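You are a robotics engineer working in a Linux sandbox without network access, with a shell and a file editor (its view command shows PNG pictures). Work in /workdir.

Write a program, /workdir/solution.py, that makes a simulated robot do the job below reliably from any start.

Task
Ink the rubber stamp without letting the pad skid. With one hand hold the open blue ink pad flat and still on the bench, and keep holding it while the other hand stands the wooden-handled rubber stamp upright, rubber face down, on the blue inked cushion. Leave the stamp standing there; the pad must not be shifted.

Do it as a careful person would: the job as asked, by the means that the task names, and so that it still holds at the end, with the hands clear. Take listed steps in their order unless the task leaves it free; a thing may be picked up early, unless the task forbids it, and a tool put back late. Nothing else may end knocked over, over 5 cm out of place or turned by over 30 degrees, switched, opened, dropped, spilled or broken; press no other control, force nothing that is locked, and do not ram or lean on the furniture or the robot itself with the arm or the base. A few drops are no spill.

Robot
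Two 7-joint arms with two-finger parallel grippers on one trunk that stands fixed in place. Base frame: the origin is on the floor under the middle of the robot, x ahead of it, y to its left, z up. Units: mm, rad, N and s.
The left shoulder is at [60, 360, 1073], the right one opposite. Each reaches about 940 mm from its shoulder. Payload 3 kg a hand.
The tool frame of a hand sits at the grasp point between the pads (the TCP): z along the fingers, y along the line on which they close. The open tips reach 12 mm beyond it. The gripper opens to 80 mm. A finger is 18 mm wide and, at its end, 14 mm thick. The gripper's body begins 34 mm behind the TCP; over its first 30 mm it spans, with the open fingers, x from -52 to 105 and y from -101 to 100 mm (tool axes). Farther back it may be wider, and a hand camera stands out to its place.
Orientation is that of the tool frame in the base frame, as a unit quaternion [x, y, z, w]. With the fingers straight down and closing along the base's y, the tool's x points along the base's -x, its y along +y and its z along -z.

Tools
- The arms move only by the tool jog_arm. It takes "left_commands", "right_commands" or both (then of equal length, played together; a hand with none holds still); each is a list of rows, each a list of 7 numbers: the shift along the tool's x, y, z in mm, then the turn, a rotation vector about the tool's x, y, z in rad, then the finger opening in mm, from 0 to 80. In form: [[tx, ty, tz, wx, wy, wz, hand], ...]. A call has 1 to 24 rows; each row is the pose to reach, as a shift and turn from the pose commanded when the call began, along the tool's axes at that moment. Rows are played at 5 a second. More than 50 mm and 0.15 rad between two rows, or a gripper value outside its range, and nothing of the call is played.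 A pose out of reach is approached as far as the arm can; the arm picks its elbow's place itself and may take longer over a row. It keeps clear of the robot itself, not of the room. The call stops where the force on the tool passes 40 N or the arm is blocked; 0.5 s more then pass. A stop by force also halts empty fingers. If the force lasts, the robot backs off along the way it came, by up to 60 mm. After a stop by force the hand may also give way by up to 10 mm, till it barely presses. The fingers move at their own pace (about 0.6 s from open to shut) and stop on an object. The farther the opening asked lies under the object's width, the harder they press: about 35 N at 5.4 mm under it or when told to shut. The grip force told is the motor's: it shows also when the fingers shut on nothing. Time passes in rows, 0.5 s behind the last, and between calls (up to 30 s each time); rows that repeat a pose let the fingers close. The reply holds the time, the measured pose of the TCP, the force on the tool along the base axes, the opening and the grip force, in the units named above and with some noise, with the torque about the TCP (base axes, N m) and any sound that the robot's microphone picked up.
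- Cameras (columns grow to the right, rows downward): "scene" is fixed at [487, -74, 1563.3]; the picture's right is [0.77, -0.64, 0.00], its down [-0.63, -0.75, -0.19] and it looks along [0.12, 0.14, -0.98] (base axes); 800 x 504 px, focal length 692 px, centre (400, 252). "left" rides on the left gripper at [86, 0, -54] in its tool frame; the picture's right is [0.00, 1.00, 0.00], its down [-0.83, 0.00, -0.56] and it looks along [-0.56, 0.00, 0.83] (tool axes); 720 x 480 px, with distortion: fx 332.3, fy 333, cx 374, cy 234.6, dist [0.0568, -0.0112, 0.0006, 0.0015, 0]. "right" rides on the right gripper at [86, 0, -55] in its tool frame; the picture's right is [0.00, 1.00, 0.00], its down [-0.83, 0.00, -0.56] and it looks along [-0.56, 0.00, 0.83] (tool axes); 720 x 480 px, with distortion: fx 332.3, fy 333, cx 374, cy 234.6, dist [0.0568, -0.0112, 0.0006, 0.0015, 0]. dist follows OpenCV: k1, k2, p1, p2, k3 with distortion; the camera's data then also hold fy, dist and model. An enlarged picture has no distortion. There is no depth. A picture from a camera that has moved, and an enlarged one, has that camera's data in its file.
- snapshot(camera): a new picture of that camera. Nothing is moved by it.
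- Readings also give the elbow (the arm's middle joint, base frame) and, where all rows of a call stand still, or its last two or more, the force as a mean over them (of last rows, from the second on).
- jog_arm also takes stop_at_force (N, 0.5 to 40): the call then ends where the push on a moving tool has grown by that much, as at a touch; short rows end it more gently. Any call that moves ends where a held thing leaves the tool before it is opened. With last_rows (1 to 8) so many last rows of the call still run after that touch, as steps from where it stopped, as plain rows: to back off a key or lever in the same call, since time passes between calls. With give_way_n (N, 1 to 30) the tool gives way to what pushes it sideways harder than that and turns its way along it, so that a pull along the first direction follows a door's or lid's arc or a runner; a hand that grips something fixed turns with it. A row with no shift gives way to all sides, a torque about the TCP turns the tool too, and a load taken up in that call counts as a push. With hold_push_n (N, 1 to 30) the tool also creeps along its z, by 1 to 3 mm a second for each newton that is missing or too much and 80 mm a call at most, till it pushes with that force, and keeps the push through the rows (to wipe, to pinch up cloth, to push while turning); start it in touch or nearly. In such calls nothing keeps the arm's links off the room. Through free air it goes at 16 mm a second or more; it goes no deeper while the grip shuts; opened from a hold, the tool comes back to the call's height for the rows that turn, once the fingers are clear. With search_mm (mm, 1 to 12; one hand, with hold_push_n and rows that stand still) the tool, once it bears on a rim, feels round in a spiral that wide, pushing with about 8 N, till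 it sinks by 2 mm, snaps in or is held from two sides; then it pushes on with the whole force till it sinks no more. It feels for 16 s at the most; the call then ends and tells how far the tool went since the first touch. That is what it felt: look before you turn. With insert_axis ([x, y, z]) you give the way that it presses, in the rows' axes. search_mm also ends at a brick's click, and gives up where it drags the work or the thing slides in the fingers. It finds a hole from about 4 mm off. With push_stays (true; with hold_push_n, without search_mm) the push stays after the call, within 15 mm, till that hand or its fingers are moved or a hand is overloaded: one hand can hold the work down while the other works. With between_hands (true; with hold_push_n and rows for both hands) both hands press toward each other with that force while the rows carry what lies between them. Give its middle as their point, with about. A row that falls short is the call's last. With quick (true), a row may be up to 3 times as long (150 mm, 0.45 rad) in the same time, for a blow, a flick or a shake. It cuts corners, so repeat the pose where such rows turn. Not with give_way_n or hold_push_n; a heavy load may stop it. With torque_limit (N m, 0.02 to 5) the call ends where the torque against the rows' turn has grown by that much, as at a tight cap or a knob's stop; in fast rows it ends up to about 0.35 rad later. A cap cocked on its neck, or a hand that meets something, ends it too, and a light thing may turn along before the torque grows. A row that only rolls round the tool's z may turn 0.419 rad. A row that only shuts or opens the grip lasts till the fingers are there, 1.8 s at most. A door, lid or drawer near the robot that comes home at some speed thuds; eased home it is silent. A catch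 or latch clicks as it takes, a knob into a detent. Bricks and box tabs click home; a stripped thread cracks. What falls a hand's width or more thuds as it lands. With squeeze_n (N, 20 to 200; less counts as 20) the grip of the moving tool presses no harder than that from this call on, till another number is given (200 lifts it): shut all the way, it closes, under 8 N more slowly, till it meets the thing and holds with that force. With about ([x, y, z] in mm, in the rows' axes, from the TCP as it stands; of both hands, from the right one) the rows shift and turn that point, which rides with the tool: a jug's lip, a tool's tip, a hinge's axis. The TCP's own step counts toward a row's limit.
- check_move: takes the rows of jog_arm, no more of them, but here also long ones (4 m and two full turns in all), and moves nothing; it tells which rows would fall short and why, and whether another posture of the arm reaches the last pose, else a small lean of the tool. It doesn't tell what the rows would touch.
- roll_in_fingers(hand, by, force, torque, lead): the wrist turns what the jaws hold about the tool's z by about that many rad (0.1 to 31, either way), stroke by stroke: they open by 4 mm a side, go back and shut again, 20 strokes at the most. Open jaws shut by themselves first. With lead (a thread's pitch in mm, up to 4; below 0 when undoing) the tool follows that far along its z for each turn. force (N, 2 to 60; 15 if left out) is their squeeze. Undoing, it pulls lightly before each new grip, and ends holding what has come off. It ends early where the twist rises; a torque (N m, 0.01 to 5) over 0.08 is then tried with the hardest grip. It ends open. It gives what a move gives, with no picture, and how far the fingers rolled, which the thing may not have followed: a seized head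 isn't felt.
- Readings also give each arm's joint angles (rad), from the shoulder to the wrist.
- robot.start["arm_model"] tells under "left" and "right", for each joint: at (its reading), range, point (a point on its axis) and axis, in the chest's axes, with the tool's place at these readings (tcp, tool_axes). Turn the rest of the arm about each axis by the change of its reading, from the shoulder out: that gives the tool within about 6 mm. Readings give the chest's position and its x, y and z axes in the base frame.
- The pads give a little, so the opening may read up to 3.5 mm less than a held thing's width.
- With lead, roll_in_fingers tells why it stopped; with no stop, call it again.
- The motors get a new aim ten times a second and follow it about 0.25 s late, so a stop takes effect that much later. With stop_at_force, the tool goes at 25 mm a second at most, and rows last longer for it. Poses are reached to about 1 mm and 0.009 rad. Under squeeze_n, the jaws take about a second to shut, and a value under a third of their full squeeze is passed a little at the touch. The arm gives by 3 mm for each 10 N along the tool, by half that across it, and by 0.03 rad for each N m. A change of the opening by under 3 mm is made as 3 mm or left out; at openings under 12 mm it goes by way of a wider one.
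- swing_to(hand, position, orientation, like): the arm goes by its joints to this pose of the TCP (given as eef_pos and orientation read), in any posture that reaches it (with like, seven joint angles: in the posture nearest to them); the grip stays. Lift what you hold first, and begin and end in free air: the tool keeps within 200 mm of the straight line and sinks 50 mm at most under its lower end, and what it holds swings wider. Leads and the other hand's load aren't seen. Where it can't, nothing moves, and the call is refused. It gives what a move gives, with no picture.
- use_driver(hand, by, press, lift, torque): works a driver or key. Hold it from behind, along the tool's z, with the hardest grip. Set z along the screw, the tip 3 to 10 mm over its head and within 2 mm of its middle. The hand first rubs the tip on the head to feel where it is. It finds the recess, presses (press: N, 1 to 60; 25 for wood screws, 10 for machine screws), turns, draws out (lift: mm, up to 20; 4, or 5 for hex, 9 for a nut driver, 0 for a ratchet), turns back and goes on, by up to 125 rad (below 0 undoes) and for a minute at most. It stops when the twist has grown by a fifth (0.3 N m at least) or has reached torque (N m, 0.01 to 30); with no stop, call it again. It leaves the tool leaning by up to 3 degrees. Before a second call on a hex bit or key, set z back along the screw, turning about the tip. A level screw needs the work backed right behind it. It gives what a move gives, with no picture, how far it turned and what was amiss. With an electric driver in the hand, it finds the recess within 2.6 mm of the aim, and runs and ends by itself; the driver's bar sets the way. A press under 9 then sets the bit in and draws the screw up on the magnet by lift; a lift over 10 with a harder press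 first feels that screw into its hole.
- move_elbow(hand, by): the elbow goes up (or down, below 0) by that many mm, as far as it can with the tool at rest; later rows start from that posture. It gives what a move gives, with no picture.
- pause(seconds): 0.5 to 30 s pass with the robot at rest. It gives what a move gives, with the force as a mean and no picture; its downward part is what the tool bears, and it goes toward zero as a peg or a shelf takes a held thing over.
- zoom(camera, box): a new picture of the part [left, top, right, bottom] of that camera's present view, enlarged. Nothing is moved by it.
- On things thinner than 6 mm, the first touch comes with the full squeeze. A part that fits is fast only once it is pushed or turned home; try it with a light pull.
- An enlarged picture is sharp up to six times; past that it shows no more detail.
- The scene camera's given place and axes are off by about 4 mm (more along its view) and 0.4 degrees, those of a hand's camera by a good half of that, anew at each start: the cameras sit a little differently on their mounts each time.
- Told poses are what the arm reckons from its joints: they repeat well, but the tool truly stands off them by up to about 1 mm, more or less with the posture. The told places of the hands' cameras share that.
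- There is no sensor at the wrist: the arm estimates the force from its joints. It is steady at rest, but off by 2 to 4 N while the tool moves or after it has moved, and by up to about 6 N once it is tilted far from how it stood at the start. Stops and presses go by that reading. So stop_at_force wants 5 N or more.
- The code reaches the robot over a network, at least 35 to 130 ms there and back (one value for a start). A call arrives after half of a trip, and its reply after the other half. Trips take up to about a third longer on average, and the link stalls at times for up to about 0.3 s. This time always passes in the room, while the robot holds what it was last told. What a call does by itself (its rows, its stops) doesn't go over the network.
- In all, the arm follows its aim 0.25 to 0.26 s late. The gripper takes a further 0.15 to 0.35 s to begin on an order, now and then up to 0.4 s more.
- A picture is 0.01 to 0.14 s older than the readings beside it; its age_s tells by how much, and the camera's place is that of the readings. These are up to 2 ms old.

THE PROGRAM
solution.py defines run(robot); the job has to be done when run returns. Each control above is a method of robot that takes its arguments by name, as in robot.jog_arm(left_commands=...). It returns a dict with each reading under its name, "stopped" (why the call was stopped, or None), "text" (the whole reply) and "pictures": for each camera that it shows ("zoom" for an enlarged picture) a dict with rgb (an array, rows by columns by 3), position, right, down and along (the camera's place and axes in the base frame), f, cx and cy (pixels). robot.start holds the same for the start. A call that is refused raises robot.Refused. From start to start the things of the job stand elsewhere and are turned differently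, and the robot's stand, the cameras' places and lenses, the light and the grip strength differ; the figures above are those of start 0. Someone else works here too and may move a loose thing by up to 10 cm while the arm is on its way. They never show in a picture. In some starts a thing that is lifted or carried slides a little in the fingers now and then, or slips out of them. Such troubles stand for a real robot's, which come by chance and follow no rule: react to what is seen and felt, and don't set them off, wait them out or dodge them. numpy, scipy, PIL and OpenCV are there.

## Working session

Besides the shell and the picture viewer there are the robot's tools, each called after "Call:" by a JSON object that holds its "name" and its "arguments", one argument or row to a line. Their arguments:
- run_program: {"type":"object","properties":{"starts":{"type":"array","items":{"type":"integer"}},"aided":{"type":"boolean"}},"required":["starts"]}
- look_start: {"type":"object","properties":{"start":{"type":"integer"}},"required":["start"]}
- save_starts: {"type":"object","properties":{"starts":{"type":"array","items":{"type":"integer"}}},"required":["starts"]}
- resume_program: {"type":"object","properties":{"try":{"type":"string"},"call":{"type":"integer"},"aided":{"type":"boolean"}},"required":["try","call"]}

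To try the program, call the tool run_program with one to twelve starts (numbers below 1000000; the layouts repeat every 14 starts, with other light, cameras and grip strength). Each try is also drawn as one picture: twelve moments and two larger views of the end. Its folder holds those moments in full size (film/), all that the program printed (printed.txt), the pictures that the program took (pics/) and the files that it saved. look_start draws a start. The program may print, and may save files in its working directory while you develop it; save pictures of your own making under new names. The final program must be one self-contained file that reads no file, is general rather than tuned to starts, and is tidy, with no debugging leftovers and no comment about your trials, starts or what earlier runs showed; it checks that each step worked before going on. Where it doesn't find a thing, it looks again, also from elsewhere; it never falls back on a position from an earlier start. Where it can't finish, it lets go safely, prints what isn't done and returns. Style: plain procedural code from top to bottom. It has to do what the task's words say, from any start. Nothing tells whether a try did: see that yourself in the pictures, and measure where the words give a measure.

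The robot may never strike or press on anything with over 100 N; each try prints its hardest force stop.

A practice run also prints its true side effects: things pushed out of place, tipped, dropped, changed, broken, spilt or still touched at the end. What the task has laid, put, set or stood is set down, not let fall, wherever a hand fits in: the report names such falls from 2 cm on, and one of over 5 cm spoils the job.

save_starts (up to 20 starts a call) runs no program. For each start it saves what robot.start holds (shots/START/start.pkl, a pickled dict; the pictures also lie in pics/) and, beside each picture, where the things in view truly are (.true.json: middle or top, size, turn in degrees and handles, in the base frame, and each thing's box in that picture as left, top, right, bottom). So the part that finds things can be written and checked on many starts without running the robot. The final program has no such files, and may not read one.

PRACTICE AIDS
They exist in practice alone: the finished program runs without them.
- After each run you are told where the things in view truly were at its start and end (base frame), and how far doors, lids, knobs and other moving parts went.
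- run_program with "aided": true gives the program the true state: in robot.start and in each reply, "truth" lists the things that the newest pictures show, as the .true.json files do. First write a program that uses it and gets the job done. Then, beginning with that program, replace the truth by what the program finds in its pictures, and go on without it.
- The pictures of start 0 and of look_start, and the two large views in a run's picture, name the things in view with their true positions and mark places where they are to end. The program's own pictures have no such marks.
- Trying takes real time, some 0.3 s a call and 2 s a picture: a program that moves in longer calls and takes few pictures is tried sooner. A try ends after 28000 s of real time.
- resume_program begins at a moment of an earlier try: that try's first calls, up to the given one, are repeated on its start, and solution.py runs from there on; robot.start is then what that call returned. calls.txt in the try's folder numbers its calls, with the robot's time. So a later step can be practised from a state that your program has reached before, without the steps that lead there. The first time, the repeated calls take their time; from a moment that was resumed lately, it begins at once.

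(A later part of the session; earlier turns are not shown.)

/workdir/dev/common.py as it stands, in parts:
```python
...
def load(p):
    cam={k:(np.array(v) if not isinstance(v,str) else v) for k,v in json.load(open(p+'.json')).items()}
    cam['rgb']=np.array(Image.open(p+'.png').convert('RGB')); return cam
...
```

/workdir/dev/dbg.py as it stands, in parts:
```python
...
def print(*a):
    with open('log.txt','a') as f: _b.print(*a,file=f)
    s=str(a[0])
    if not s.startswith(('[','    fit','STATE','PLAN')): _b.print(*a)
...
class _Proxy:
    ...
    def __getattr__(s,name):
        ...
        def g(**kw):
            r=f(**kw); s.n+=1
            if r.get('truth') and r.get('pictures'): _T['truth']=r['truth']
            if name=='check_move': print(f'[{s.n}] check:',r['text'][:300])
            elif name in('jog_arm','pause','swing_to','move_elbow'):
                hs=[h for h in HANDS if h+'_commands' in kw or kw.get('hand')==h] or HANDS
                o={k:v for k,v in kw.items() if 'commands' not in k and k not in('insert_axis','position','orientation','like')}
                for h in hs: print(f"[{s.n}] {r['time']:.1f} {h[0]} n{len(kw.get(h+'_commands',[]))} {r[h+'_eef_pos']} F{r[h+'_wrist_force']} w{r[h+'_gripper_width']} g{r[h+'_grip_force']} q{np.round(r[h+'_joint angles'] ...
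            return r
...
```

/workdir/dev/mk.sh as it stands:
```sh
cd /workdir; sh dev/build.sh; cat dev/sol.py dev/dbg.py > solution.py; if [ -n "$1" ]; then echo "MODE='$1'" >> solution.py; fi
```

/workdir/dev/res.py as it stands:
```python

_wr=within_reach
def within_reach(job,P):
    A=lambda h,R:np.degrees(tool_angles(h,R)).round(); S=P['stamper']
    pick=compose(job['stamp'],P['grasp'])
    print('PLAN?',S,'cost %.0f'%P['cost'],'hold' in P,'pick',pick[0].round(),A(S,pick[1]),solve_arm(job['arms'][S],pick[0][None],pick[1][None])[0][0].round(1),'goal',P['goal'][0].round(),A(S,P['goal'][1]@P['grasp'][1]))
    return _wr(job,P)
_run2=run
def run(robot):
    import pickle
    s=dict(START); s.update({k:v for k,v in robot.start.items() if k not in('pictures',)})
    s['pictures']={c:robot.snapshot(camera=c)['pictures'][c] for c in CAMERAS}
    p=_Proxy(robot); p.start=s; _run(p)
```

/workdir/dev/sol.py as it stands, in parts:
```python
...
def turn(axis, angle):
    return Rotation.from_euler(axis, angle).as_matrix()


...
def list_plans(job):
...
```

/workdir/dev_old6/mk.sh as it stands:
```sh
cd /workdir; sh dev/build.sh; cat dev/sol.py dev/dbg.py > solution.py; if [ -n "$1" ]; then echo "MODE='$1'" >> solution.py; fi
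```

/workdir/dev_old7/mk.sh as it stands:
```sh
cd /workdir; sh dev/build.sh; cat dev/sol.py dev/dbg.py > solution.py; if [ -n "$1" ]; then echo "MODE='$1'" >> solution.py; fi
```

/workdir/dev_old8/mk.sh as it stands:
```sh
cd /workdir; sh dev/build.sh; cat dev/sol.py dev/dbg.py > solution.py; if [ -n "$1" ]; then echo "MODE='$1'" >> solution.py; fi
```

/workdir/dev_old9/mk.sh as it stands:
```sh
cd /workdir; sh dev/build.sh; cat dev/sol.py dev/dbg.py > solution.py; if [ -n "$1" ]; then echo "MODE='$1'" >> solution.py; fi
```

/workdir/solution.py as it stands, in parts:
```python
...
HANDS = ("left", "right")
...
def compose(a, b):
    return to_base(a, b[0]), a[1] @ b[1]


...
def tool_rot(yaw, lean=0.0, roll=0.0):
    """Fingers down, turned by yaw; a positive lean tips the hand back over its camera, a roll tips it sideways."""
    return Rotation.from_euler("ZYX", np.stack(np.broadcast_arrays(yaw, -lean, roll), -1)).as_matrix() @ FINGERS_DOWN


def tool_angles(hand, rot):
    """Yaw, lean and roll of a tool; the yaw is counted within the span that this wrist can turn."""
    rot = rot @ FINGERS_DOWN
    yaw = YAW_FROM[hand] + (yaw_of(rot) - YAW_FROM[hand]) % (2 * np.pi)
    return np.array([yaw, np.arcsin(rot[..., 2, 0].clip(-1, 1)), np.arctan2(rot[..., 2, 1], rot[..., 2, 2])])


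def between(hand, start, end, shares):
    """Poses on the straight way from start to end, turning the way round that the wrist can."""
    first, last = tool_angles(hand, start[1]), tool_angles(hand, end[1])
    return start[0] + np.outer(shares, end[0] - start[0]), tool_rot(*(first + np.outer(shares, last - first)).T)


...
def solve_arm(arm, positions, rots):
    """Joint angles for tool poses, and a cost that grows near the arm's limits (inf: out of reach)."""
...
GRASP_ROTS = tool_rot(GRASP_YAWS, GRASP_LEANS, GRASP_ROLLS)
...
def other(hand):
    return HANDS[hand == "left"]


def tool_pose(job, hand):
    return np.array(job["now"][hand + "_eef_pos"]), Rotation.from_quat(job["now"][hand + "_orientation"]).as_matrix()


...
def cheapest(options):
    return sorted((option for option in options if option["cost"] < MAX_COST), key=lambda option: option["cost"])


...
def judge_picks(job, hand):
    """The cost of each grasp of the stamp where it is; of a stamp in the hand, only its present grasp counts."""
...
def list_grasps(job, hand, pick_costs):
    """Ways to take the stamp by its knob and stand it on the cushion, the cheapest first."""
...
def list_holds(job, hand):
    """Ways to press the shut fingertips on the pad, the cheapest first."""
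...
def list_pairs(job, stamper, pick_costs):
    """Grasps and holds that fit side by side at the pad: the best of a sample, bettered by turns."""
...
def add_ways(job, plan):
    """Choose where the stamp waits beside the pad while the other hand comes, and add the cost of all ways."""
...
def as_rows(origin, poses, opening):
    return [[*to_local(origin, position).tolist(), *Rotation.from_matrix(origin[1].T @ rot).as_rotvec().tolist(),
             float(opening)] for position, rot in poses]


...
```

```bash
cd /workdir && sh dev/mk.sh && python - <<'E'
s=open('solution.py').read()
s=s.replace("print(f'[{s.n}] check:',r['text'][:300])","print(f'[{s.n}] check:',r['text'][:1500])")
s+='''
_wr=within_reach
def within_reach(job,P):
    A=lambda h,R:np.degrees(tool_angles(h,R)).round()
    if 'hold' in P:
        S,H=P['stamper'],P['holder']; hold=compose(job['pad'],P['hold']); down=compose(compose(job['pad'],P['goal']),P['grasp'])
        print('[ try',S,'cost %.0f'%P['cost'],'set',down[0].round(),A(S,down[1]),solve_arm(job['arms'][S],down[0][None],down[1][None]),'hold',hold[0].round(),A(H,hold[1]),solve_arm(job['arms'][H],hold[0][None],hold[1][None]),'aside',P['aside'].round())
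    return _wr(job,P)
_choose2=choose_plan
def choose_plan(job):
    import pickle
    pickle.dump({k:v for k,v in job.items() if k not in('robot','now')}|dict(now={k:v for k,v in job['now'].items() if k!='pictures'}),open('job.pkl','wb'))
    _choose2(job); raise SystemExit
'''
open('solution.py','w').write(s)
E
```

```text
(no output)
```

Call:
{"name": "resume_program", "arguments": {
  "try": "054_start194",
  "call": 120,
  "aided": true
}}

```text
start 194: the program ran to its end; ended at 364 s after 4 calls; force stops 0; side effects: none; picture: runs/056_start194/film.png
truly, at the start (base frame, mm): ink pad middle [792.0, -76.0, 728.0], turned 87.0 degrees; rubber stamp middle [619.0, 197.0, 759.0], turned 4.0 degrees; ink pad top [828.0, -78.0, 734.0], turned 87.0 degrees; jug base middle [628.0, -522.0, 960.0], turned 78.0 degrees; based vacuum jug middle [633.0, -498.0, 841.0], turned 78.0 degrees; marker pen middle [750.0, -260.0, 729.0], turned 0.0 degrees; jug lid middle [629.0, -519.0, 729.0], turned to 0.0 degrees (shut 0.0, open 70.0); baseless vacuum jug middle [942.0, 592.0, 841.0], turned 30.0 degrees
truly, at the end (base frame, mm): ink pad middle [876.0, -118.0, 728.0], turned 79.0 degrees; rubber stamp middle [695.0, -28.0, 759.0], turned 28.0 degrees; ink pad top [912.0, -125.0, 734.0], turned 79.0 degrees; jug base middle [628.0, -522.0, 960.0], turned 78.0 degrees; based vacuum jug middle [633.0, -498.0, 841.0], turned 78.0 degrees; jug lid middle [629.0, -519.0, 729.0], turned to 0.0 degrees (shut 0.0, open 70.0); socket wrench middle [638.0, -688.0, 756.0], turned -136.0 degrees
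truly, parts that move: jug lid turns from 0 (shut) to 70 (open) degrees: 0 at the start, 0 to 0 on the way, 0 at the end
```

```bash
cd /workdir && cut -c1-900 runs/056_start194/log.txt | head -70
```

```text
    fit01  blue [ 907.5 -129.1  713. ] yaw 79 tilt 0.0 c 0.95 moved [-0.1  0.5  2. ] sight 0.96 err [-4.5 -4.1 -7. ] yaw 0.3
    fit02  blue [ 901.6 -115.9  721.4] yaw 79 tilt 0.0 c 0.92 moved [ 0.1 -0.5 -0.2] sight 0.42 err [-10.4   9.1   1.4] yaw 0.1
[1] check: every row is in reach
STATE pad [ 907. -129.  717.] 79 stamp [696. -29. 717.] tilt 0 carrier None
PLAN restand right cost 57 pick [-14.   0.   0.] set [-45.   0.   0.] at [720. -90. 717.]
```

View /workdir/runs/056_start194/film.png

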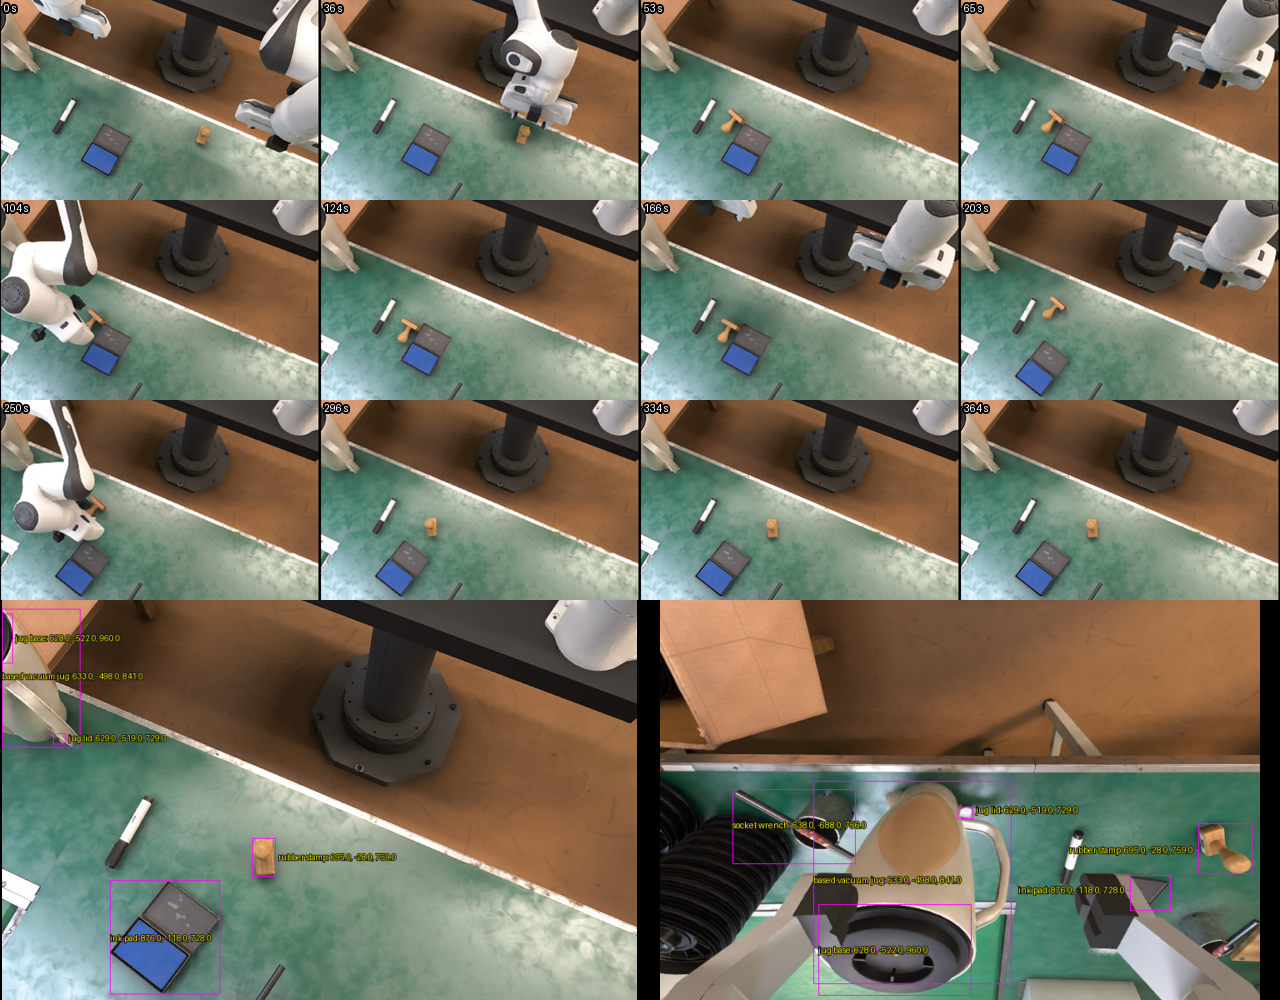

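```bash
cd /workdir/dev && cp final_v2.py ../solution.py && cat common.py && cat > t30.py <<'E'
from common import *
A=lambda h,R:np.degrees(tool_angles(h,R)).round()
job=pickle.load(open('/workdir/runs/056_start194/job.pkl','rb'))
print(job['arms']['right'])
for h in HANDS:
    pc=judge_picks(job,h)
    g=list_grasps(job,h,pc); H=list_holds(job,other(h))
    print(h,'grasps',len(g),'holds',len(H))
    for o in g[:5]:
        d=compose(compose(job['pad'],o['goal']),o['grasp']); print('   g',round(o['cost']),d[0].round(),A(h,d[1]),solve_arm(job['arms'][h],d[0][None],d[1][None]))
    for o in H[:5]:
        d=compose(job['pad'],o['hold']); print('   h',round(o['cost']),d[0].round(),A(other(h),d[1]),solve_arm(job['arms'][other(h)],d[0][None],d[1][None]))
    for name,costs in(('now',pc),('free',np.zeros(len(GRASP_ROTS)))):
        for p in cheapest(list_pairs(job,h,costs))[:6]:
            d=compose(compose(job['pad'],p['goal']),p['grasp']); hd=compose(job['pad'],p['hold'])
            print(name,round(p['cost']),'set',d[0].round(),A(h,d[1]),'hold',hd[0].round(),A(other(h),hd[1]),'ways',add_ways(job,p)['cost'])
E
python t30.py
```

```text
import sys,pickle,json,time; sys.path.insert(0,'/workdir/dev')
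from sol import *
from PIL import Image
def load(p):
    cam={k:(np.array(v) if not isinstance(v,str) else v) for k,v in json.load(open(p+'.json')).items()}
    cam['rgb']=np.array(Image.open(p+'.png').convert('RGB')); return cam
def shot(i):
    s=pickle.load(open(f'/workdir/shots/{i}/start.pkl','rb'))
    arms={h:read_arm(s,h) for h in HANDS}
    balls=np.vstack([arm_balls(arms[h],np.array([s[h+'_joint angles']]),80)[0] for h in HANDS])
    views=[read_view(s['pictures'][c],balls) for c in ('scene','left','right')]
    t=json.load(open(f'/workdir/shots/{i}/pics/000_scene.true.json'))['things']
    top=[a for a in t if a['name']=='ink pad' and 'top' in a][0]; st=[a for a in t if a['name']=='rubber stamp'][0]
    return s,arms,views,top,st
{'hand': 'right', 'at': array([ 0.10036, -0.03072,  0.13491,  2.41327,  0.00698,  0.75992,
        0.23038]), 'range': array([[-2.86234,  2.86234],
       [-1.72788,  1.72788],
       [-2.86234,  2.86234],
       [ 0.10472,  3.03687],
       [-2.86234,  2.86234],
       [-0.57596,  3.12414],
       [-3.64774,  2.07694]]), 'axis': array([[ 0.000e+00,  0.000e+00,  1.000e+00],
       [-1.002e-01,  9.950e-01,  0.000e+00],
       [-3.050e-02, -3.100e-03,  9.995e-01],
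       [-2.330e-01,  9.725e-01, -4.100e-03],
       [ 6.697e-01,  1.574e-01, -7.258e-01],
       [-2.281e-01,  9.736e-01,  6.000e-04],
       [-1.400e-03,  3.000e-04, -1.000e+00]]), 'point': array([[  60. , -360. , 1073.2],
       [  60. , -360. , 1073.2],
       [  50.4, -361. , 1389.1],
       [ 130.6, -341.7, 1391.6],
       [ 445.9, -267.1, 1169.6],
       [ 445.9, -267.1, 1169.6],
       [ 531.4, -247. , 1062.5]]), 'tcp': array([ 531.3, -247. ,  962.5]), 'tool': array([[-1.0e+00,  3.0e-04, -1.4e-03],
       [ 3.0e-04,  1.0e+00,  3.0e-04],
       [ 1.4e-03,  3.0e-04, -1.0e+00]])}
left grasps 0 holds 2038
   h 3 [ 834. -117.  735.] [34. 15.  0.] (array([[ 0.25979814,  1.25344232,  0.05738809,  1.00663581,  0.04879376,
         0.63412549, -0.36298439]]), array([0.17216428]))
   h 4 [ 820. -112.  735.] [-26.  15.   0.] (array([[ 0.41721039,  1.24092616, -0.12599616,  1.01583432, -0.11308121,
         0.71332194,  0.91492581]]), array([0.37798849]))
   h 4 [ 820. -115.  735.] [34. 15.  0.] (array([[ 0.26489957,  1.19446486,  0.05843653,  1.1217683 ,  0.0493658 ,
         0.57734495, -0.35659744]]), array([0.17530959]))
   h 5 [ 834. -117.  735.] [19. 15.  0.] (array([[ 0.29964494,  1.24438666,  0.00650455,  1.0267742 ,  0.00549132,
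         0.60864961, -0.03955563]]), array([0.01951365]))
   h 6 [ 833. -118.  735.] [34. 24.  0.] (array([[ 0.20831553,  1.19711664,  0.12606429,  1.1887866 ,  0.08182301,
         0.36617858, -0.43762779]]), array([0.37819287]))
right grasps 320 holds 14
   g 70 [ 906. -130.  791.] [-11.  38.  20.] (array([[ 0.20093523,  1.32441534,  0.11372761,  0.95300266, -0.02103797,
         0.13484922,  0.27230301]]), array([6.30780297]))
   g 71 [ 906. -130.  791.] [-11.  30.  20.] (array([[0.18528488, 1.33581198, 0.1473463 , 0.86313444, 0.03177898,
        0.34238906, 0.24139305]]), array([13.64186331]))
   g 73 [ 904. -140.  791.] [-11.  30.  20.] (array([[0.16590726, 1.30780882, 0.15667244, 0.91764342, 0.03608886,
        0.31859947, 0.22203743]]), array([7.77611665]))
   g 74 [ 906. -129.  791.] [-26.  38.  20.] (array([[ 0.36359796,  1.32840512, -0.18716515,  0.94329429, -0.11782328,
         0.16213446,  0.8230441 ]]), array([7.50655524]))
   g 75 [ 906. -129.  791.] [-26.  30.  20.] (array([[ 0.29097481,  1.32793308, -0.04719302,  0.87379206, -0.06368482,
         0.32381594,  0.70277105]]), array([12.01736627]))
   h 210 [823. -76. 735.] [-221.  -40.    0.] (array([[ 0.43499692,  1.56922051,  0.21507673,  0.62      ,  0.02599938,
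         0.28468603, -3.51433301]]), array([71.92619615]))
   h 217 [823. -75. 737.] [-206.  -40.   12.] (array([[ 0.40374702,  1.57735801,  0.29676787,  0.62      ,  0.02883382,
         0.277056  , -3.39386957]]), array([64.14798767]))
   h 226 [822. -77. 735.] [-206.  -40.    0.] (array([[ 0.55237441,  1.5673796 , -0.08176128,  0.62      , -0.01305047,
         0.26001627, -2.99759593]]), array([47.35239793]))
   h 234 [822. -77. 737.] [-191.  -40.   12.] (array([[ 5.19456317e-01,  1.56206120e+00, -1.47411107e-03,
         6.39587113e-01, -3.45661485e-02,  2.16143322e-01,
        -2.85438159e+00]]), array([45.33257146]))
   h 236 [824. -74. 736.] [109. -45. -12.] (array([[0.3564395 , 1.58846188, 0.42861119, 0.62      , 0.27781153,
        0.29724408, 1.95694   ]]), array([74.89882497]))
now 349 set [ 905. -140.  791.] [ 79.  45. -20.] hold [823. -76. 735.] [-221.  -40.    0.] ways inf
now 361 set [ 904. -140.  791.] [ 79.  30. -20.] hold [823. -75. 737.] [-206.  -40.   12.] ways inf
now 362 set [ 905. -140.  791.] [-101.  -45.   20.] hold [823. -76. 735.] [-221.  -40.    0.] ways inf
now 362 set [ 905. -140.  791.] [ 79.  38. -20.] hold [823. -75. 737.] [-206.  -40.   12.] ways inf
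now 366 set [ 905. -140.  791.] [ 79.  38. -20.] hold [823. -76. 735.] [-221.  -40.    0.] ways inf
now 370 set [ 905. -140.  791.] [ 79.  45. -20.] hold [823. -75. 737.] [-206.  -40.   12.] ways inf
free 307 set [ 905. -140.  790.] [ 79.  50. -20.] hold [823. -76. 735.] [-221.  -40.    0.] ways inf
free 320 set [ 905. -140.  791.] [ 79.  45. -20.] hold [823. -76. 735.] [-221.  -40.    0.] ways inf
free 335 set [ 904. -140.  791.] [ 79.  30. -20.] hold [823. -75. 737.] [-206.  -40.   12.] ways inf
free 336 set [ 905. -140.  791.] [ 79.  38. -20.] hold [823. -75. 737.] [-206.  -40.   12.] ways inf
free 338 set [ 905. -140.  791.] [-101.  -45.   20.] hold [823. -76. 735.] [-221.  -40.    0.] ways inf
free 339 set [ 905. -140.  790.] [49. 50.  0.] hold [823. -75. 737.] [-206.  -40.   12.] ways inf
```

```bash
cd /workdir && ls runs/054_start194 | head; cat dev/stats.py | head -40; grep -c check_move runs/054_start194/calls.txt; tail -5 runs/054_start194/calls.txt; cd dev; cat > t31.py <<'E'
from common import *
A=lambda h,R:np.degrees(tool_angles(h,R)).round()
job=pickle.load(open('/workdir/runs/056_start194/job.pkl','rb'))
job['bench']=720.; job['stamp']=(job['stamp'][0]+[0,0,3],job['stamp'][1])
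for xy in ((912,-125),(905,-120),(900,-115),(890,-110),(880,-105)):
    job['pad']=(np.array([*xy,720.]),turn('z',np.radians(79)))
    P=list_plans(job); print(xy,len(P))
    for p in P[:3]:
        h=p['stamper']; d=compose(compose(job['pad'],p['goal']),p['grasp']); hd=compose(job['pad'],p['hold'])
        print('   ',h,round(p['cost']),'set',d[0].round(),A(h,d[1]),'hold',hd[0].round(),A(other(h),hd[1]),solve_arm(job['arms'][other(h)],hd[0][None],hd[1][None])[0].round(2))
E
python t31.py
```

```text
calls.txt
film
film.png
pics
printed.txt
solution.py
import sys; sys.path.insert(0,'dev')
from base import *
import json
from PIL import Image
cam=json.load(open('runs/003_start4/pics/006_zoom.json')); cam={k:np.array(v) for k,v in cam.items()}
im=np.array(Image.open('runs/003_start4/pics/006_zoom.png').convert('RGB')).astype(float)
# manual profile read-out
def z_at(u,v):
    d=cam['along']+cam['right']*(u-cam['cx'])/cam['f']+cam['down']*(v-cam['cy'])/cam['f']
    n=cam['along']*[1,1,0]; t=(np.array([647,147,0])-cam['position'])@n/(d@n); return cam['position']+t*d
for v,l,r in [(100,316,431),(160,321,427),(215,325,423),(250,311,437),(300,290,460),(340,276,475),(370,271,481),(400,270,482),(430,275,478),(460,288,464),(480,308,445)]:
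    a,b=z_at(l,v),z_at(r,v); print(v, round(np.linalg.norm(a-b)/2,1), ((a+b)/2-[647,147,720]).round(1))
names={}
for i in range(20):
    s=pickle.load(open(f'shots/{i}/start.pkl','rb'))
    for c in ('scene','left','right'):
        cam=s['pictures'][c]; t=json.load(open(f'shots/{i}/pics/000_{c}.true.json'))['things']
        rgb=cv2.blur(cam['rgb'],(3,3)).astype(float)
        out=[]
        for th in t:
            if i%14 in(0,4,12): names[th['name']]=(th.get('centre'),th.get('size'),th.get('yaw'))
            if th['name']=='rubber stamp' and 'box' in th: P=np.array(th['centre'])+[0,0,22]
            elif 'top' in th and th['name']=='ink pad': P=np.array(th['top'])
            else: continue
            u,v=project(cam,P)[0]
            if 0<=u<rgb.shape[1]-1 and 0<=v<rgb.shape[0]-1:
                p=rgb[int(v),int(u)]; out.append((th['name'][:3],p.astype(int).tolist()))
        print(i,c,out)
for k,v in names.items(): print(k,v)
285
669 1210.7 s jog_arm
670 1212.0 s jog_arm
671 1213.2 s jog_arm
672 1215.0 s jog_arm
673 1219.1 s jog_arm
(912, -125) 0
(905, -120) 0
(900, -115) 12
    right 271 set [ 897. -126.  794.] [ 94.  20. -20.] hold [818. -62. 740.] [-71.  28.  12.] [[ 0.43  1.51  0.16  0.62  0.08  0.52 -0.85]]
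    right 280 set [ 897. -126.  794.] [ 94.  30. -20.] hold [817. -63. 740.] [-56.  28.  12.] [[ 0.5   1.47  0.01  0.69  0.03  0.45 -0.45]]
    right 287 set [ 897. -126.  794.] [-86. -35.  20.] hold [818. -62. 740.] [-71.  28.  12.] [[ 0.43  1.51  0.16  0.62  0.08  0.52 -0.85]]
(890, -110) 6
    right 185 set [ 887. -121.  794.] [ 94.  20. -20.] hold [808. -58. 738.] [-41.  28.   0.] [[ 0.45  1.41  0.1   0.8   0.06  0.46 -0.32]]
    right 234 set [ 887. -121.  794.] [-86. -22.  20.] hold [808. -58. 738.] [-41.  28.   0.] [[ 0.45  1.41  0.1   0.8   0.06  0.46 -0.32]]
    right 245 set [ 887. -121.  794.] [ 4. 20. 20.] hold [807. -58. 740.] [-56.  28.  12.] [[ 0.5   1.38  0.02  0.88  0.03  0.36 -0.45]]
(880, -105) 9
    right 142 set [ 877. -116.  794.] [ 94.  20. -20.] hold [798. -53. 738.] [-41.  28.   0.] [[ 0.44  1.33  0.11  0.95  0.06  0.39 -0.32]]
    right 152 set [ 877. -116.  794.] [ 94.  20. -20.] hold [799. -52. 738.] [-56.  28.   0.] [[ 0.38  1.37  0.21  0.87  0.14  0.5  -0.7 ]]
    right 155 set [ 877. -116.  794.] [109.  20. -20.] hold [797. -54. 740.] [-56.  24.  12.] [[ 0.52  1.33 -0.02  0.94  0.01  0.41 -0.42]]
```

```bash
cd /workdir/dev && ls ../shots | sort -n | tr '\n' ' '; cat > t32.py <<'E'
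from common import *
import glob
rows=[]
for d in sorted(int(p.split('/')[-1]) for p in glob.glob('/workdir/shots/*')):
    t=json.load(open(f'/workdir/shots/{d}/pics/000_scene.true.json'))['things']
    top=[a for a in t if a['name']=='ink pad' and 'top' in a][0]; mid=[a for a in t if a['name']=='ink pad' and 'centre' in a][0]; st=[a for a in t if a['name']=='rubber stamp'][0]
    rows.append((d%14,d,top['top'],mid['centre'],st['centre']))
for r in sorted(rows): print(r)
E
python t32.py
```

```text
0 1 2 3 4 5 6 7 8 9 10 11 12 13 14 15 16 17 18 19 20 21 22 23 24 25 26 27 28 29 30 31 32 33 34 35 36 37 38 39 40 41 42 43 44 45 46 47 48 49 50 51 52 53 54 55 56 57 58 59 109 112 115 151 152 153 190 194 213 220 230 234 237 241 (0, 0, [612.0, -1.0, 734.0], [605.0, 35.0, 728.0], [762.0, 11.0, 759.0])
(0, 14, [612.0, -1.0, 734.0], [605.0, 35.0, 728.0], [762.0, 11.0, 759.0])
(0, 28, [612.0, -1.0, 734.0], [605.0, 35.0, 728.0], [762.0, 11.0, 759.0])
(0, 42, [612.0, -1.0, 734.0], [605.0, 35.0, 728.0], [762.0, 11.0, 759.0])
(0, 56, [612.0, -1.0, 734.0], [605.0, 35.0, 728.0], [762.0, 11.0, 759.0])
(0, 112, [612.0, -1.0, 734.0], [605.0, 35.0, 728.0], [762.0, 11.0, 759.0])
(1, 1, [751.0, 25.0, 734.0], [715.0, 26.0, 728.0], [726.0, 158.0, 759.0])
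(1, 15, [751.0, 25.0, 734.0], [715.0, 26.0, 728.0], [726.0, 158.0, 759.0])
(1, 29, [751.0, 25.0, 734.0], [715.0, 26.0, 728.0], [726.0, 158.0, 759.0])
(1, 43, [751.0, 25.0, 734.0], [715.0, 26.0, 728.0], [726.0, 158.0, 759.0])
(1, 57, [751.0, 25.0, 734.0], [715.0, 26.0, 728.0], [726.0, 158.0, 759.0])
(2, 2, [754.0, -50.0, 734.0], [790.0, -49.0, 728.0], [706.0, 73.0, 759.0])
(2, 16, [754.0, -50.0, 734.0], [790.0, -49.0, 728.0], [706.0, 73.0, 759.0])
(2, 30, [754.0, -49.0, 734.0], [790.0, -49.0, 728.0], [706.0, 73.0, 759.0])
(2, 44, [754.0, -49.0, 734.0], [790.0, -49.0, 728.0], [706.0, 73.0, 759.0])
(2, 58, [754.0, -50.0, 734.0], [790.0, -49.0, 728.0], [706.0, 73.0, 759.0])
(3, 3, [676.0, -134.0, 734.0], [709.0, -118.0, 728.0], [678.0, 46.0, 759.0])
(3, 17, [676.0, -134.0, 734.0], [709.0, -118.0, 728.0], [678.0, 46.0, 759.0])
(3, 31, [676.0, -134.0, 734.0], [709.0, -118.0, 728.0], [678.0, 46.0, 759.0])
(3, 45, [676.0, -134.0, 734.0], [709.0, -118.0, 728.0], [678.0, 46.0, 759.0])
(3, 59, [676.0, -134.0, 734.0], [709.0, -118.0, 728.0], [678.0, 46.0, 759.0])
(3, 115, [676.0, -134.0, 734.0], [709.0, -118.0, 728.0], [678.0, 46.0, 759.0])
(3, 213, [676.0, -134.0, 734.0], [709.0, -118.0, 728.0], [678.0, 46.0, 759.0])
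(3, 241, [676.0, -134.0, 734.0], [709.0, -118.0, 728.0], [678.0, 46.0, 759.0])
(4, 4, [696.0, -105.0, 734.0], [710.0, -72.0, 728.0], [647.0, 147.0, 759.0])
(4, 18, [696.0, -105.0, 734.0], [710.0, -72.0, 728.0], [647.0, 147.0, 759.0])
(4, 32, [696.0, -105.0, 734.0], [710.0, -72.0, 728.0], [647.0, 147.0, 759.0])
(4, 46, [696.0, -105.0, 734.0], [710.0, -72.0, 728.0], [647.0, 147.0, 759.0])
(5, 5, [803.0, -57.0, 734.0], [770.0, -71.0, 728.0], [760.0, 218.0, 759.0])
(5, 19, [803.0, -57.0, 734.0], [770.0, -71.0, 728.0], [760.0, 218.0, 759.0])
(5, 33, [803.0, -57.0, 734.0], [770.0, -71.0, 728.0], [760.0, 218.0, 759.0])
(5, 47, [803.0, -57.0, 734.0], [770.0, -71.0, 728.0], [760.0, 218.0, 759.0])
(6, 6, [716.0, -58.0, 734.0], [680.0, -55.0, 728.0], [832.0, 172.0, 759.0])
(6, 20, [716.0, -58.0, 734.0], [680.0, -55.0, 728.0], [832.0, 172.0, 759.0])
(6, 34, [716.0, -58.0, 734.0], [680.0, -55.0, 728.0], [832.0, 172.0, 759.0])
(6, 48, [716.0, -58.0, 734.0], [680.0, -55.0, 728.0], [832.0, 172.0, 759.0])
(6, 230, [716.0, -58.0, 734.0], [680.0, -55.0, 728.0], [832.0, 172.0, 759.0])
(7, 7, [710.0, 80.0, 734.0], [735.0, 54.0, 728.0], [665.0, 294.0, 759.0])
(7, 21, [710.0, 80.0, 734.0], [735.0, 54.0, 728.0], [665.0, 294.0, 759.0])
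(7, 35, [710.0, 80.0, 734.0], [735.0, 54.0, 728.0], [665.0, 294.0, 759.0])
(7, 49, [710.0, 80.0, 734.0], [735.0, 54.0, 728.0], [665.0, 294.0, 759.0])
(8, 8, [850.0, -48.0, 734.0], [837.0, -14.0, 728.0], [748.0, 164.0, 759.0])
(8, 22, [850.0, -48.0, 734.0], [837.0, -14.0, 728.0], [748.0, 164.0, 759.0])
(8, 36, [850.0, -48.0, 734.0], [837.0, -14.0, 728.0], [748.0, 164.0, 759.0])
(8, 50, [850.0, -48.0, 734.0], [837.0, -14.0, 728.0], [748.0, 164.0, 759.0])
(8, 190, [850.0, -48.0, 734.0], [837.0, -14.0, 728.0], [748.0, 164.0, 759.0])
(9, 9, [764.0, -7.0, 734.0], [729.0, -18.0, 728.0], [681.0, 209.0, 759.0])
(9, 23, [764.0, -7.0, 734.0], [729.0, -18.0, 728.0], [681.0, 209.0, 759.0])
(9, 37, [764.0, -7.0, 734.0], [729.0, -18.0, 728.0], [681.0, 209.0, 759.0])
(9, 51, [764.0, -7.0, 734.0], [729.0, -18.0, 728.0], [681.0, 209.0, 759.0])
(10, 10, [695.0, 180.0, 734.0], [731.0, 178.0, 728.0], [596.0, 242.0, 759.0])
(10, 24, [695.0, 180.0, 734.0], [731.0, 178.0, 728.0], [596.0, 242.0, 759.0])
(10, 38, [695.0, 180.0, 734.0], [731.0, 178.0, 728.0], [596.0, 242.0, 759.0])
(10, 52, [695.0, 180.0, 734.0], [731.0, 178.0, 728.0], [596.0, 242.0, 759.0])
(10, 220, [695.0, 180.0, 734.0], [731.0, 178.0, 728.0], [596.0, 242.0, 759.0])
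(10, 234, [695.0, 180.0, 734.0], [731.0, 178.0, 728.0], [596.0, 242.0, 759.0])
(11, 11, [681.0, -109.0, 734.0], [646.0, -117.0, 728.0], [739.0, 348.0, 759.0])
(11, 25, [681.0, -109.0, 734.0], [646.0, -117.0, 728.0], [739.0, 348.0, 759.0])
(11, 39, [681.0, -109.0, 734.0], [646.0, -117.0, 728.0], [739.0, 348.0, 759.0])
(11, 53, [681.0, -108.0, 734.0], [646.0, -117.0, 728.0], [739.0, 348.0, 759.0])
(11, 109, [681.0, -108.0, 734.0], [646.0, -117.0, 728.0], [739.0, 348.0, 759.0])
(11, 151, [681.0, -108.0, 734.0], [646.0, -117.0, 728.0], [739.0, 348.0, 759.0])
(12, 12, [828.0, -78.0, 734.0], [792.0, -76.0, 728.0], [619.0, 197.0, 759.0])
(12, 26, [828.0, -78.0, 734.0], [792.0, -76.0, 728.0], [619.0, 197.0, 759.0])
(12, 40, [828.0, -78.0, 734.0], [792.0, -76.0, 728.0], [619.0, 197.0, 759.0])
(12, 54, [828.0, -78.0, 734.0], [792.0, -76.0, 728.0], [619.0, 197.0, 759.0])
(12, 152, [828.0, -78.0, 734.0], [792.0, -76.0, 728.0], [619.0, 197.0, 759.0])
(12, 194, [828.0, -78.0, 734.0], [792.0, -76.0, 728.0], [619.0, 197.0, 759.0])
(13, 13, [735.0, -68.0, 734.0], [714.0, -38.0, 728.0], [725.0, 104.0, 759.0])
(13, 27, [735.0, -68.0, 734.0], [714.0, -38.0, 728.0], [725.0, 104.0, 759.0])
(13, 41, [735.0, -68.0, 734.0], [714.0, -38.0, 728.0], [725.0, 104.0, 759.0])
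(13, 55, [735.0, -68.0, 734.0], [714.0, -38.0, 728.0], [725.0, 104.0, 759.0])
(13, 153, [735.0, -68.0, 734.0], [714.0, -38.0, 728.0], [725.0, 104.0, 759.0])
(13, 237, [735.0, -68.0, 734.0], [714.0, -38.0, 728.0], [725.0, 104.0, 759.0])
```

```bash
cd /workdir && sh dev/mk.sh && python - <<'E'
s=open('solution.py').read()
s=s.replace("print(f'[{s.n}] check:',r['text'][:300])","print(f'[{s.n}] check:',r['text'][:1500])")
s+='''
_wr=within_reach
def within_reach(job,P):
    A=lambda h,R:np.degrees(tool_angles(h,R)).round()
    if 'hold' in P:
        S,H=P['stamper'],P['holder']; hold=compose(job['pad'],P['hold']); down=compose(compose(job['pad'],P['goal']),P['grasp'])
        print('[ try',S,'cost %.0f'%P['cost'],'set',down[0].round(),A(S,down[1]),solve_arm(job['arms'][S],down[0][None],down[1][None])[0].round(2),'hold',hold[0].round(),A(H,hold[1]),solve_arm(job['arms'][H],hold[0][None],hold[1][None])[0].round(2),'aside',P['aside'].round())
    return _wr(job,P)
def choose_plan(job):
    job['bench']=720.; job['stamp']=(np.append(job['stamp'][0][:2],720.),job['stamp'][1])
    for xy in ((900,-115),(890,-110)):
        job['pad']=(np.array([*xy,720.]),turn('z',np.radians(79)))
        print('[ PAD',xy)
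        for P in list_plans(job)[:5]: within_reach(job,P)
    h='left'; origin=tool_pose(job,h)
    for yaw,lean in ((-30,28),(-30,15),(-210,-40),(-210,-50)):
        R=tool_rot(np.radians(yaw),np.radians(lean))
        d=np.array([np.cos(np.radians(-30)),np.sin(np.radians(-30)),0])
        P=np.array([[60,360,735.]+r*d for r in np.arange(820,901,5)])
        lead=list(zip(*between(h,origin,(P[0],R),[.2,.4,.6,.8])))
        q,c=solve_arm(job['arms'][h],P,np.tile(R,(len(P),1,1)))
        print('[ sweep',yaw,lean,'q4',q[:,3].round(2),'q2',q[:,1].round(2),c.round())
        job['robot'].check_move(left_commands=as_rows(origin,lead+[(p,R) for p in P],0))
    raise SystemExit
'''
open('solution.py','w').write(s)
E
```

```text
(no output)
```

Call:
{"name": "resume_program", "arguments": {
  "try": "054_start194",
  "call": 120,
  "aided": true
}}

```text
start 194: the program ran to its end; ended at 375 s after 17 calls; force stops 0; side effects: none; picture: runs/057_start194/film.png
truly, at the start (base frame, mm): ink pad middle [792.0, -76.0, 728.0], turned 87.0 degrees; rubber stamp middle [619.0, 197.0, 759.0], turned 4.0 degrees; ink pad top [828.0, -78.0, 734.0], turned 87.0 degrees; jug base middle [628.0, -522.0, 960.0], turned 78.0 degrees; based vacuum jug middle [633.0, -498.0, 841.0], turned 78.0 degrees; marker pen middle [750.0, -260.0, 729.0], turned 0.0 degrees; jug lid middle [629.0, -519.0, 729.0], turned to 0.0 degrees (shut 0.0, open 70.0); baseless vacuum jug middle [942.0, 592.0, 841.0], turned 30.0 degrees
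truly, at the end (base frame, mm): ink pad middle [876.0, -118.0, 728.0], turned 79.0 degrees; rubber stamp middle [695.0, -28.0, 759.0], turned 28.0 degrees; ink pad top [912.0, -125.0, 734.0], turned 79.0 degrees; jug base middle [628.0, -522.0, 960.0], turned 78.0 degrees; based vacuum jug middle [633.0, -498.0, 841.0], turned 78.0 degrees; jug lid middle [629.0, -519.0, 729.0], turned to 0.0 degrees (shut 0.0, open 70.0); socket wrench middle [638.0, -688.0, 756.0], turned -136.0 degrees
truly, parts that move: jug lid turns from 0 (shut) to 70 (open) degrees: 0 at the start, 0 to 0 on the way, 0 at the end
```

```bash
cd /workdir && cp dev/final_v2.py solution.py; cut -c1-1100 runs/057_start194/log.txt | head -70
```

```text
    fit01  blue [ 907.3 -129.   713.2] yaw 79 tilt 0.0 c 0.95 moved [-0.2  0.6  2. ] sight 0.96 err [-4.7 -4.  -6.8] yaw -0.2
    fit02  blue [ 902.9 -117.3  721.1] yaw 79 tilt 0.0 c 0.92 moved [ 0.1  0.1 -0.1] sight 0.42 err [-9.1  7.7  1.1] yaw 0.4
[ PAD (900, -115)
[ try right cost 279 set [ 897. -126.  794.] [ 94.  20. -20.] [[ 0.16  1.42  0.22  0.62  0.13  0.72 -1.51]] hold [818. -62. 740.] [-71.  28.  12.] [[ 0.43  1.51  0.16  0.62  0.08  0.52 -0.85]] aside [-147.  -85.    0.]
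[1] check: every row is in reach
[ try right cost 282 set [ 897. -126.  794.] [ 94.  30. -20.] [[ 0.1   1.44  0.33  0.62  0.25  0.72 -1.63]] hold [818. -62. 740.] [-71.  28.  12.] [[ 0.43  1.51  0.16  0.62  0.08  0.52 -0.85]] aside [-147.  -85.    0.]
[2] check: every row is in reach
[ try right cost 286 set [ 897. -126.  794.] [ 94.  30. -20.] [[ 0.1   1.44  0.33  0.62  0.25  0.72 -1.63]] hold [817. -63. 740.] [-56.  28.  12.] [[ 0.5   1.47  0.01  0.69  0.03  0.45 -0.45]] aside [-147.  -85.    0.]
[3] check: every row is in reach
[ try right cost 302 set [ 897. -126.  794.] [-86. -22.  20.] [[0.15 1.42 0.24 0.62 0.15 0.72 1.61]] hold [818. -62. 740.] [-71.  28.  12.] [[ 0.43  1.51  0.16  0.62  0.08  0.52 -0.85]] aside [ -60. -104.    0.]
[4] check: every row is in reach
[ try right cost 322 set [ 897. -126.  794.] [ 4. 30. 20.] [[ 0.1   1.31  0.29  0.9   0.13  0.41 -0.16]] hold [817. -63. 740.] [-56.  28.  12.] [[ 0.5   1.47  0.01  0.69  0.03  0.45 -0.45]] aside [  -0. -120.    0.]
[5] check: every row is in reach
[ PAD (890, -110)
[ try right cost 194 set [ 887. -121.  794.] [ 94.  20. -20.] [[ 0.16  1.32  0.19  0.79  0.17  0.64 -1.52]] hold [808. -58. 738.] [-41.  28.   0.] [[ 0.45  1.41  0.1   0.8   0.06  0.46 -0.32]] aside [-147.  -85.    0.]
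[6] check: every row is in reach
[ try right cost 197 set [ 887. -121.  794.] [ 94.  30. -20.] [[ 0.08  1.34  0.32  0.81  0.28  0.63 -1.65]] hold [808. -58. 738.] [-41.  28.   0.] [[ 0.45  1.41  0.1   0.8   0.06  0.46 -0.32]] aside [-147.  -85.    0.]
[7] check: every row is in reach
[ try right cost 208 set [ 887. -121.  794.] [ 94.  20. -20.] [[ 0.16  1.32  0.19  0.79  0.17  0.64 -1.52]] hold [808. -57. 740.] [-71.  28.  12.] [[ 0.42  1.4   0.16  0.84  0.11  0.42 -0.87]] aside [-147.  -85.    0.]
[8] check: every row is in reach
[ try right cost 213 set [ 887. -121.  795.] [109.  10. -20.] [[ 0.2   1.4   0.16  0.62  0.08  0.8  -1.72]] hold [808. -57. 740.] [-71.  28.  12.] [[ 0.42  1.4   0.16  0.84  0.11  0.42 -0.87]] aside [-147.  -85.    0.]
[9] check: right hand would fall short: row 6, 7, 8, 9, 10 (row 6: joint 7 at its end (1 is at the shoulder); short by 29.0 mm and 0.873 rad; another posture of the arm reaches the last pose)
[ try right cost 218 set [ 887. -121.  794.] [ 94.  30. -20.] [[ 0.08  1.34  0.32  0.81  0.28  0.63 -1.65]] hold [807. -58. 740.] [-56.  28.  12.] [[ 0.5   1.38  0.02  0.88  0.03  0.36 -0.45]] aside [-147.  -85.    0.]
[10] check: every row is in reach
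[ sweep -30 28 q4 [1.18 1.14 1.1  1.06 1.01 0.95 0.89 0.83 0.74 0.62 0.62 0.62 0.62 0.62
 0.62 0.62 0.62] q2 [1.22 1.24 1.26 1.28 1.31 1.33 1.37 1.4  1.45 1.51 1.51 1.5  1.5  1.5
 1.49 1.49 1.49] [ 0.  0.  0.  2.  4.  7. 13. 21. 30. 43. inf inf inf inf inf inf inf]
[11] check: left hand would fall short: row 15, 16, 17, 18, 19, 20, 21 (row 15: the arm is stretched; short by 3.0 mm and 0.0 rad; no clear posture reaches the last pose from here)
[ sweep -30 15 q4 [0.93 0.87 0.79 0.7  0.62 0.62 0.62 0.62 0.62 0.62 0.62 0.62 0.62 0.62
 0.62 0.62 0.62] q2 [1.29 1.33 1.37 1.42 1.46 1.46 1.45 1.44 1.44 1.44 1.43 1.43 1.43 1.43
 1.43 1.43 1.43] [ 5. 12. 20. 31. inf inf inf inf inf inf inf inf inf inf inf inf inf]
[12] check: left hand would fall short: row 10, 11, 12, 13, 14, 15, 16, 17, 18, 19, 20, 21 (row 10: the arm is stretched; short by 5.0 mm and 0.0 rad; no clear posture reaches the last pose from here)
[ sweep -210 -40 q4 [1.27 1.23 1.2  1.16 1.12 1.08 1.03 0.98 0.93 0.87 0.79 0.7  0.62 0.62
 0.62 0.62 0.62] q2 [1.24 1.26 1.27 1.29 1.31 1.33 1.35 1.38 1.41 1.44 1.48 1.53 1.57 1.61
 1.61 1.56 1.56] [ 0.  0.  1.  2.  4.  5.  7.  9. 14. 20. 28. 39. inf inf inf inf inf]
[13] check: left hand would fall short: row 5, 6, 7, 8, 9, 10, 11, 12, 13, 14, 15, 16, 17, 18, 19, 20, 21 (row 5: joint 7 at its end (1 is at the shoulder); short by 3.0 mm and 0.087 rad; no clear posture reaches the last pose from here)
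[ sweep -210 -50 q4 [1.26 1.23 1.2  1.16 1.12 1.08 1.03 0.99 0.93 0.87 0.8  0.71 0.64 0.64
 0.63 0.62 0.62] q2 [1.3  1.32 1.33 1.35 1.37 1.39 1.41 1.43 1.46 1.49 1.53 1.57 1.61 1.61
 1.61 1.61 1.61] [17. 17. 16. 16. 16. 16. 16. 16. 18. 23. 31. 41. inf inf inf inf inf]
[14] check: left hand would fall short: row 12, 13, 14, 15, 16, 17, 18, 19, 20, 21 (row 12: joint 7 at its end (1 is at the shoulder); short by 4.0 mm and 0.0 rad; no clear posture reaches the last pose from here)
```

```bash
cd /workdir && cat runs/054_start190/printed.txt; ls runs/054_start190/pics | grep png | tr '\n' ' '; python - <<'E'
from PIL import Image
import glob
fs=[glob.glob(f'/workdir/runs/054_start190/pics/{n}*.png')[0] for n in ('049','059','071','082')]
W=Image.new('RGB',(1440,960))
for k,f in enumerate(fs): W.paste(Image.open(f).convert('RGB').resize((720,480)),(720*(k%2),480*(k//2)))
W.save('/workdir/pics/a.png')
E
```

```text
Setback: the stamp isn't between the fingers
Setback: the stamp isn't where it was
Setback: the stamp isn't where it was
Setback: the stamp isn't where it was
Setback: the stamp isn't where it was
Done: the stamp stands on the cushion.
000_left.png 000_right.png 000_scene.png 006_right.png 008_right.png 016_left.png 019_left.png 020_right.png 021_scene.png 023_left.png 024_right.png 025_scene.png 030_right.png 031_right.png 032_left.png 033_scene.png 043_scene.png 044_left.png 045_right.png 049_right.png 053_scene.png 054_left.png 055_right.png 059_right.png 063_scene.png 064_left.png 065_right.png 071_left.png 075_scene.png 076_left.png 077_right.png 082_right.png 085_scene.png 086_left.png 087_right.png 092_right.png 095_right.png 101_right.png 103_right.png 110_scene.png 111_left.png 112_right.png 115_right.png 118_right.png 124_left.png 126_left.png 127_right.png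 129_left.png 130_right.png 135_right.png 136_right.png 138_right.png 139_right.png 149_scene.png 150_left.png 151_right.png 
```

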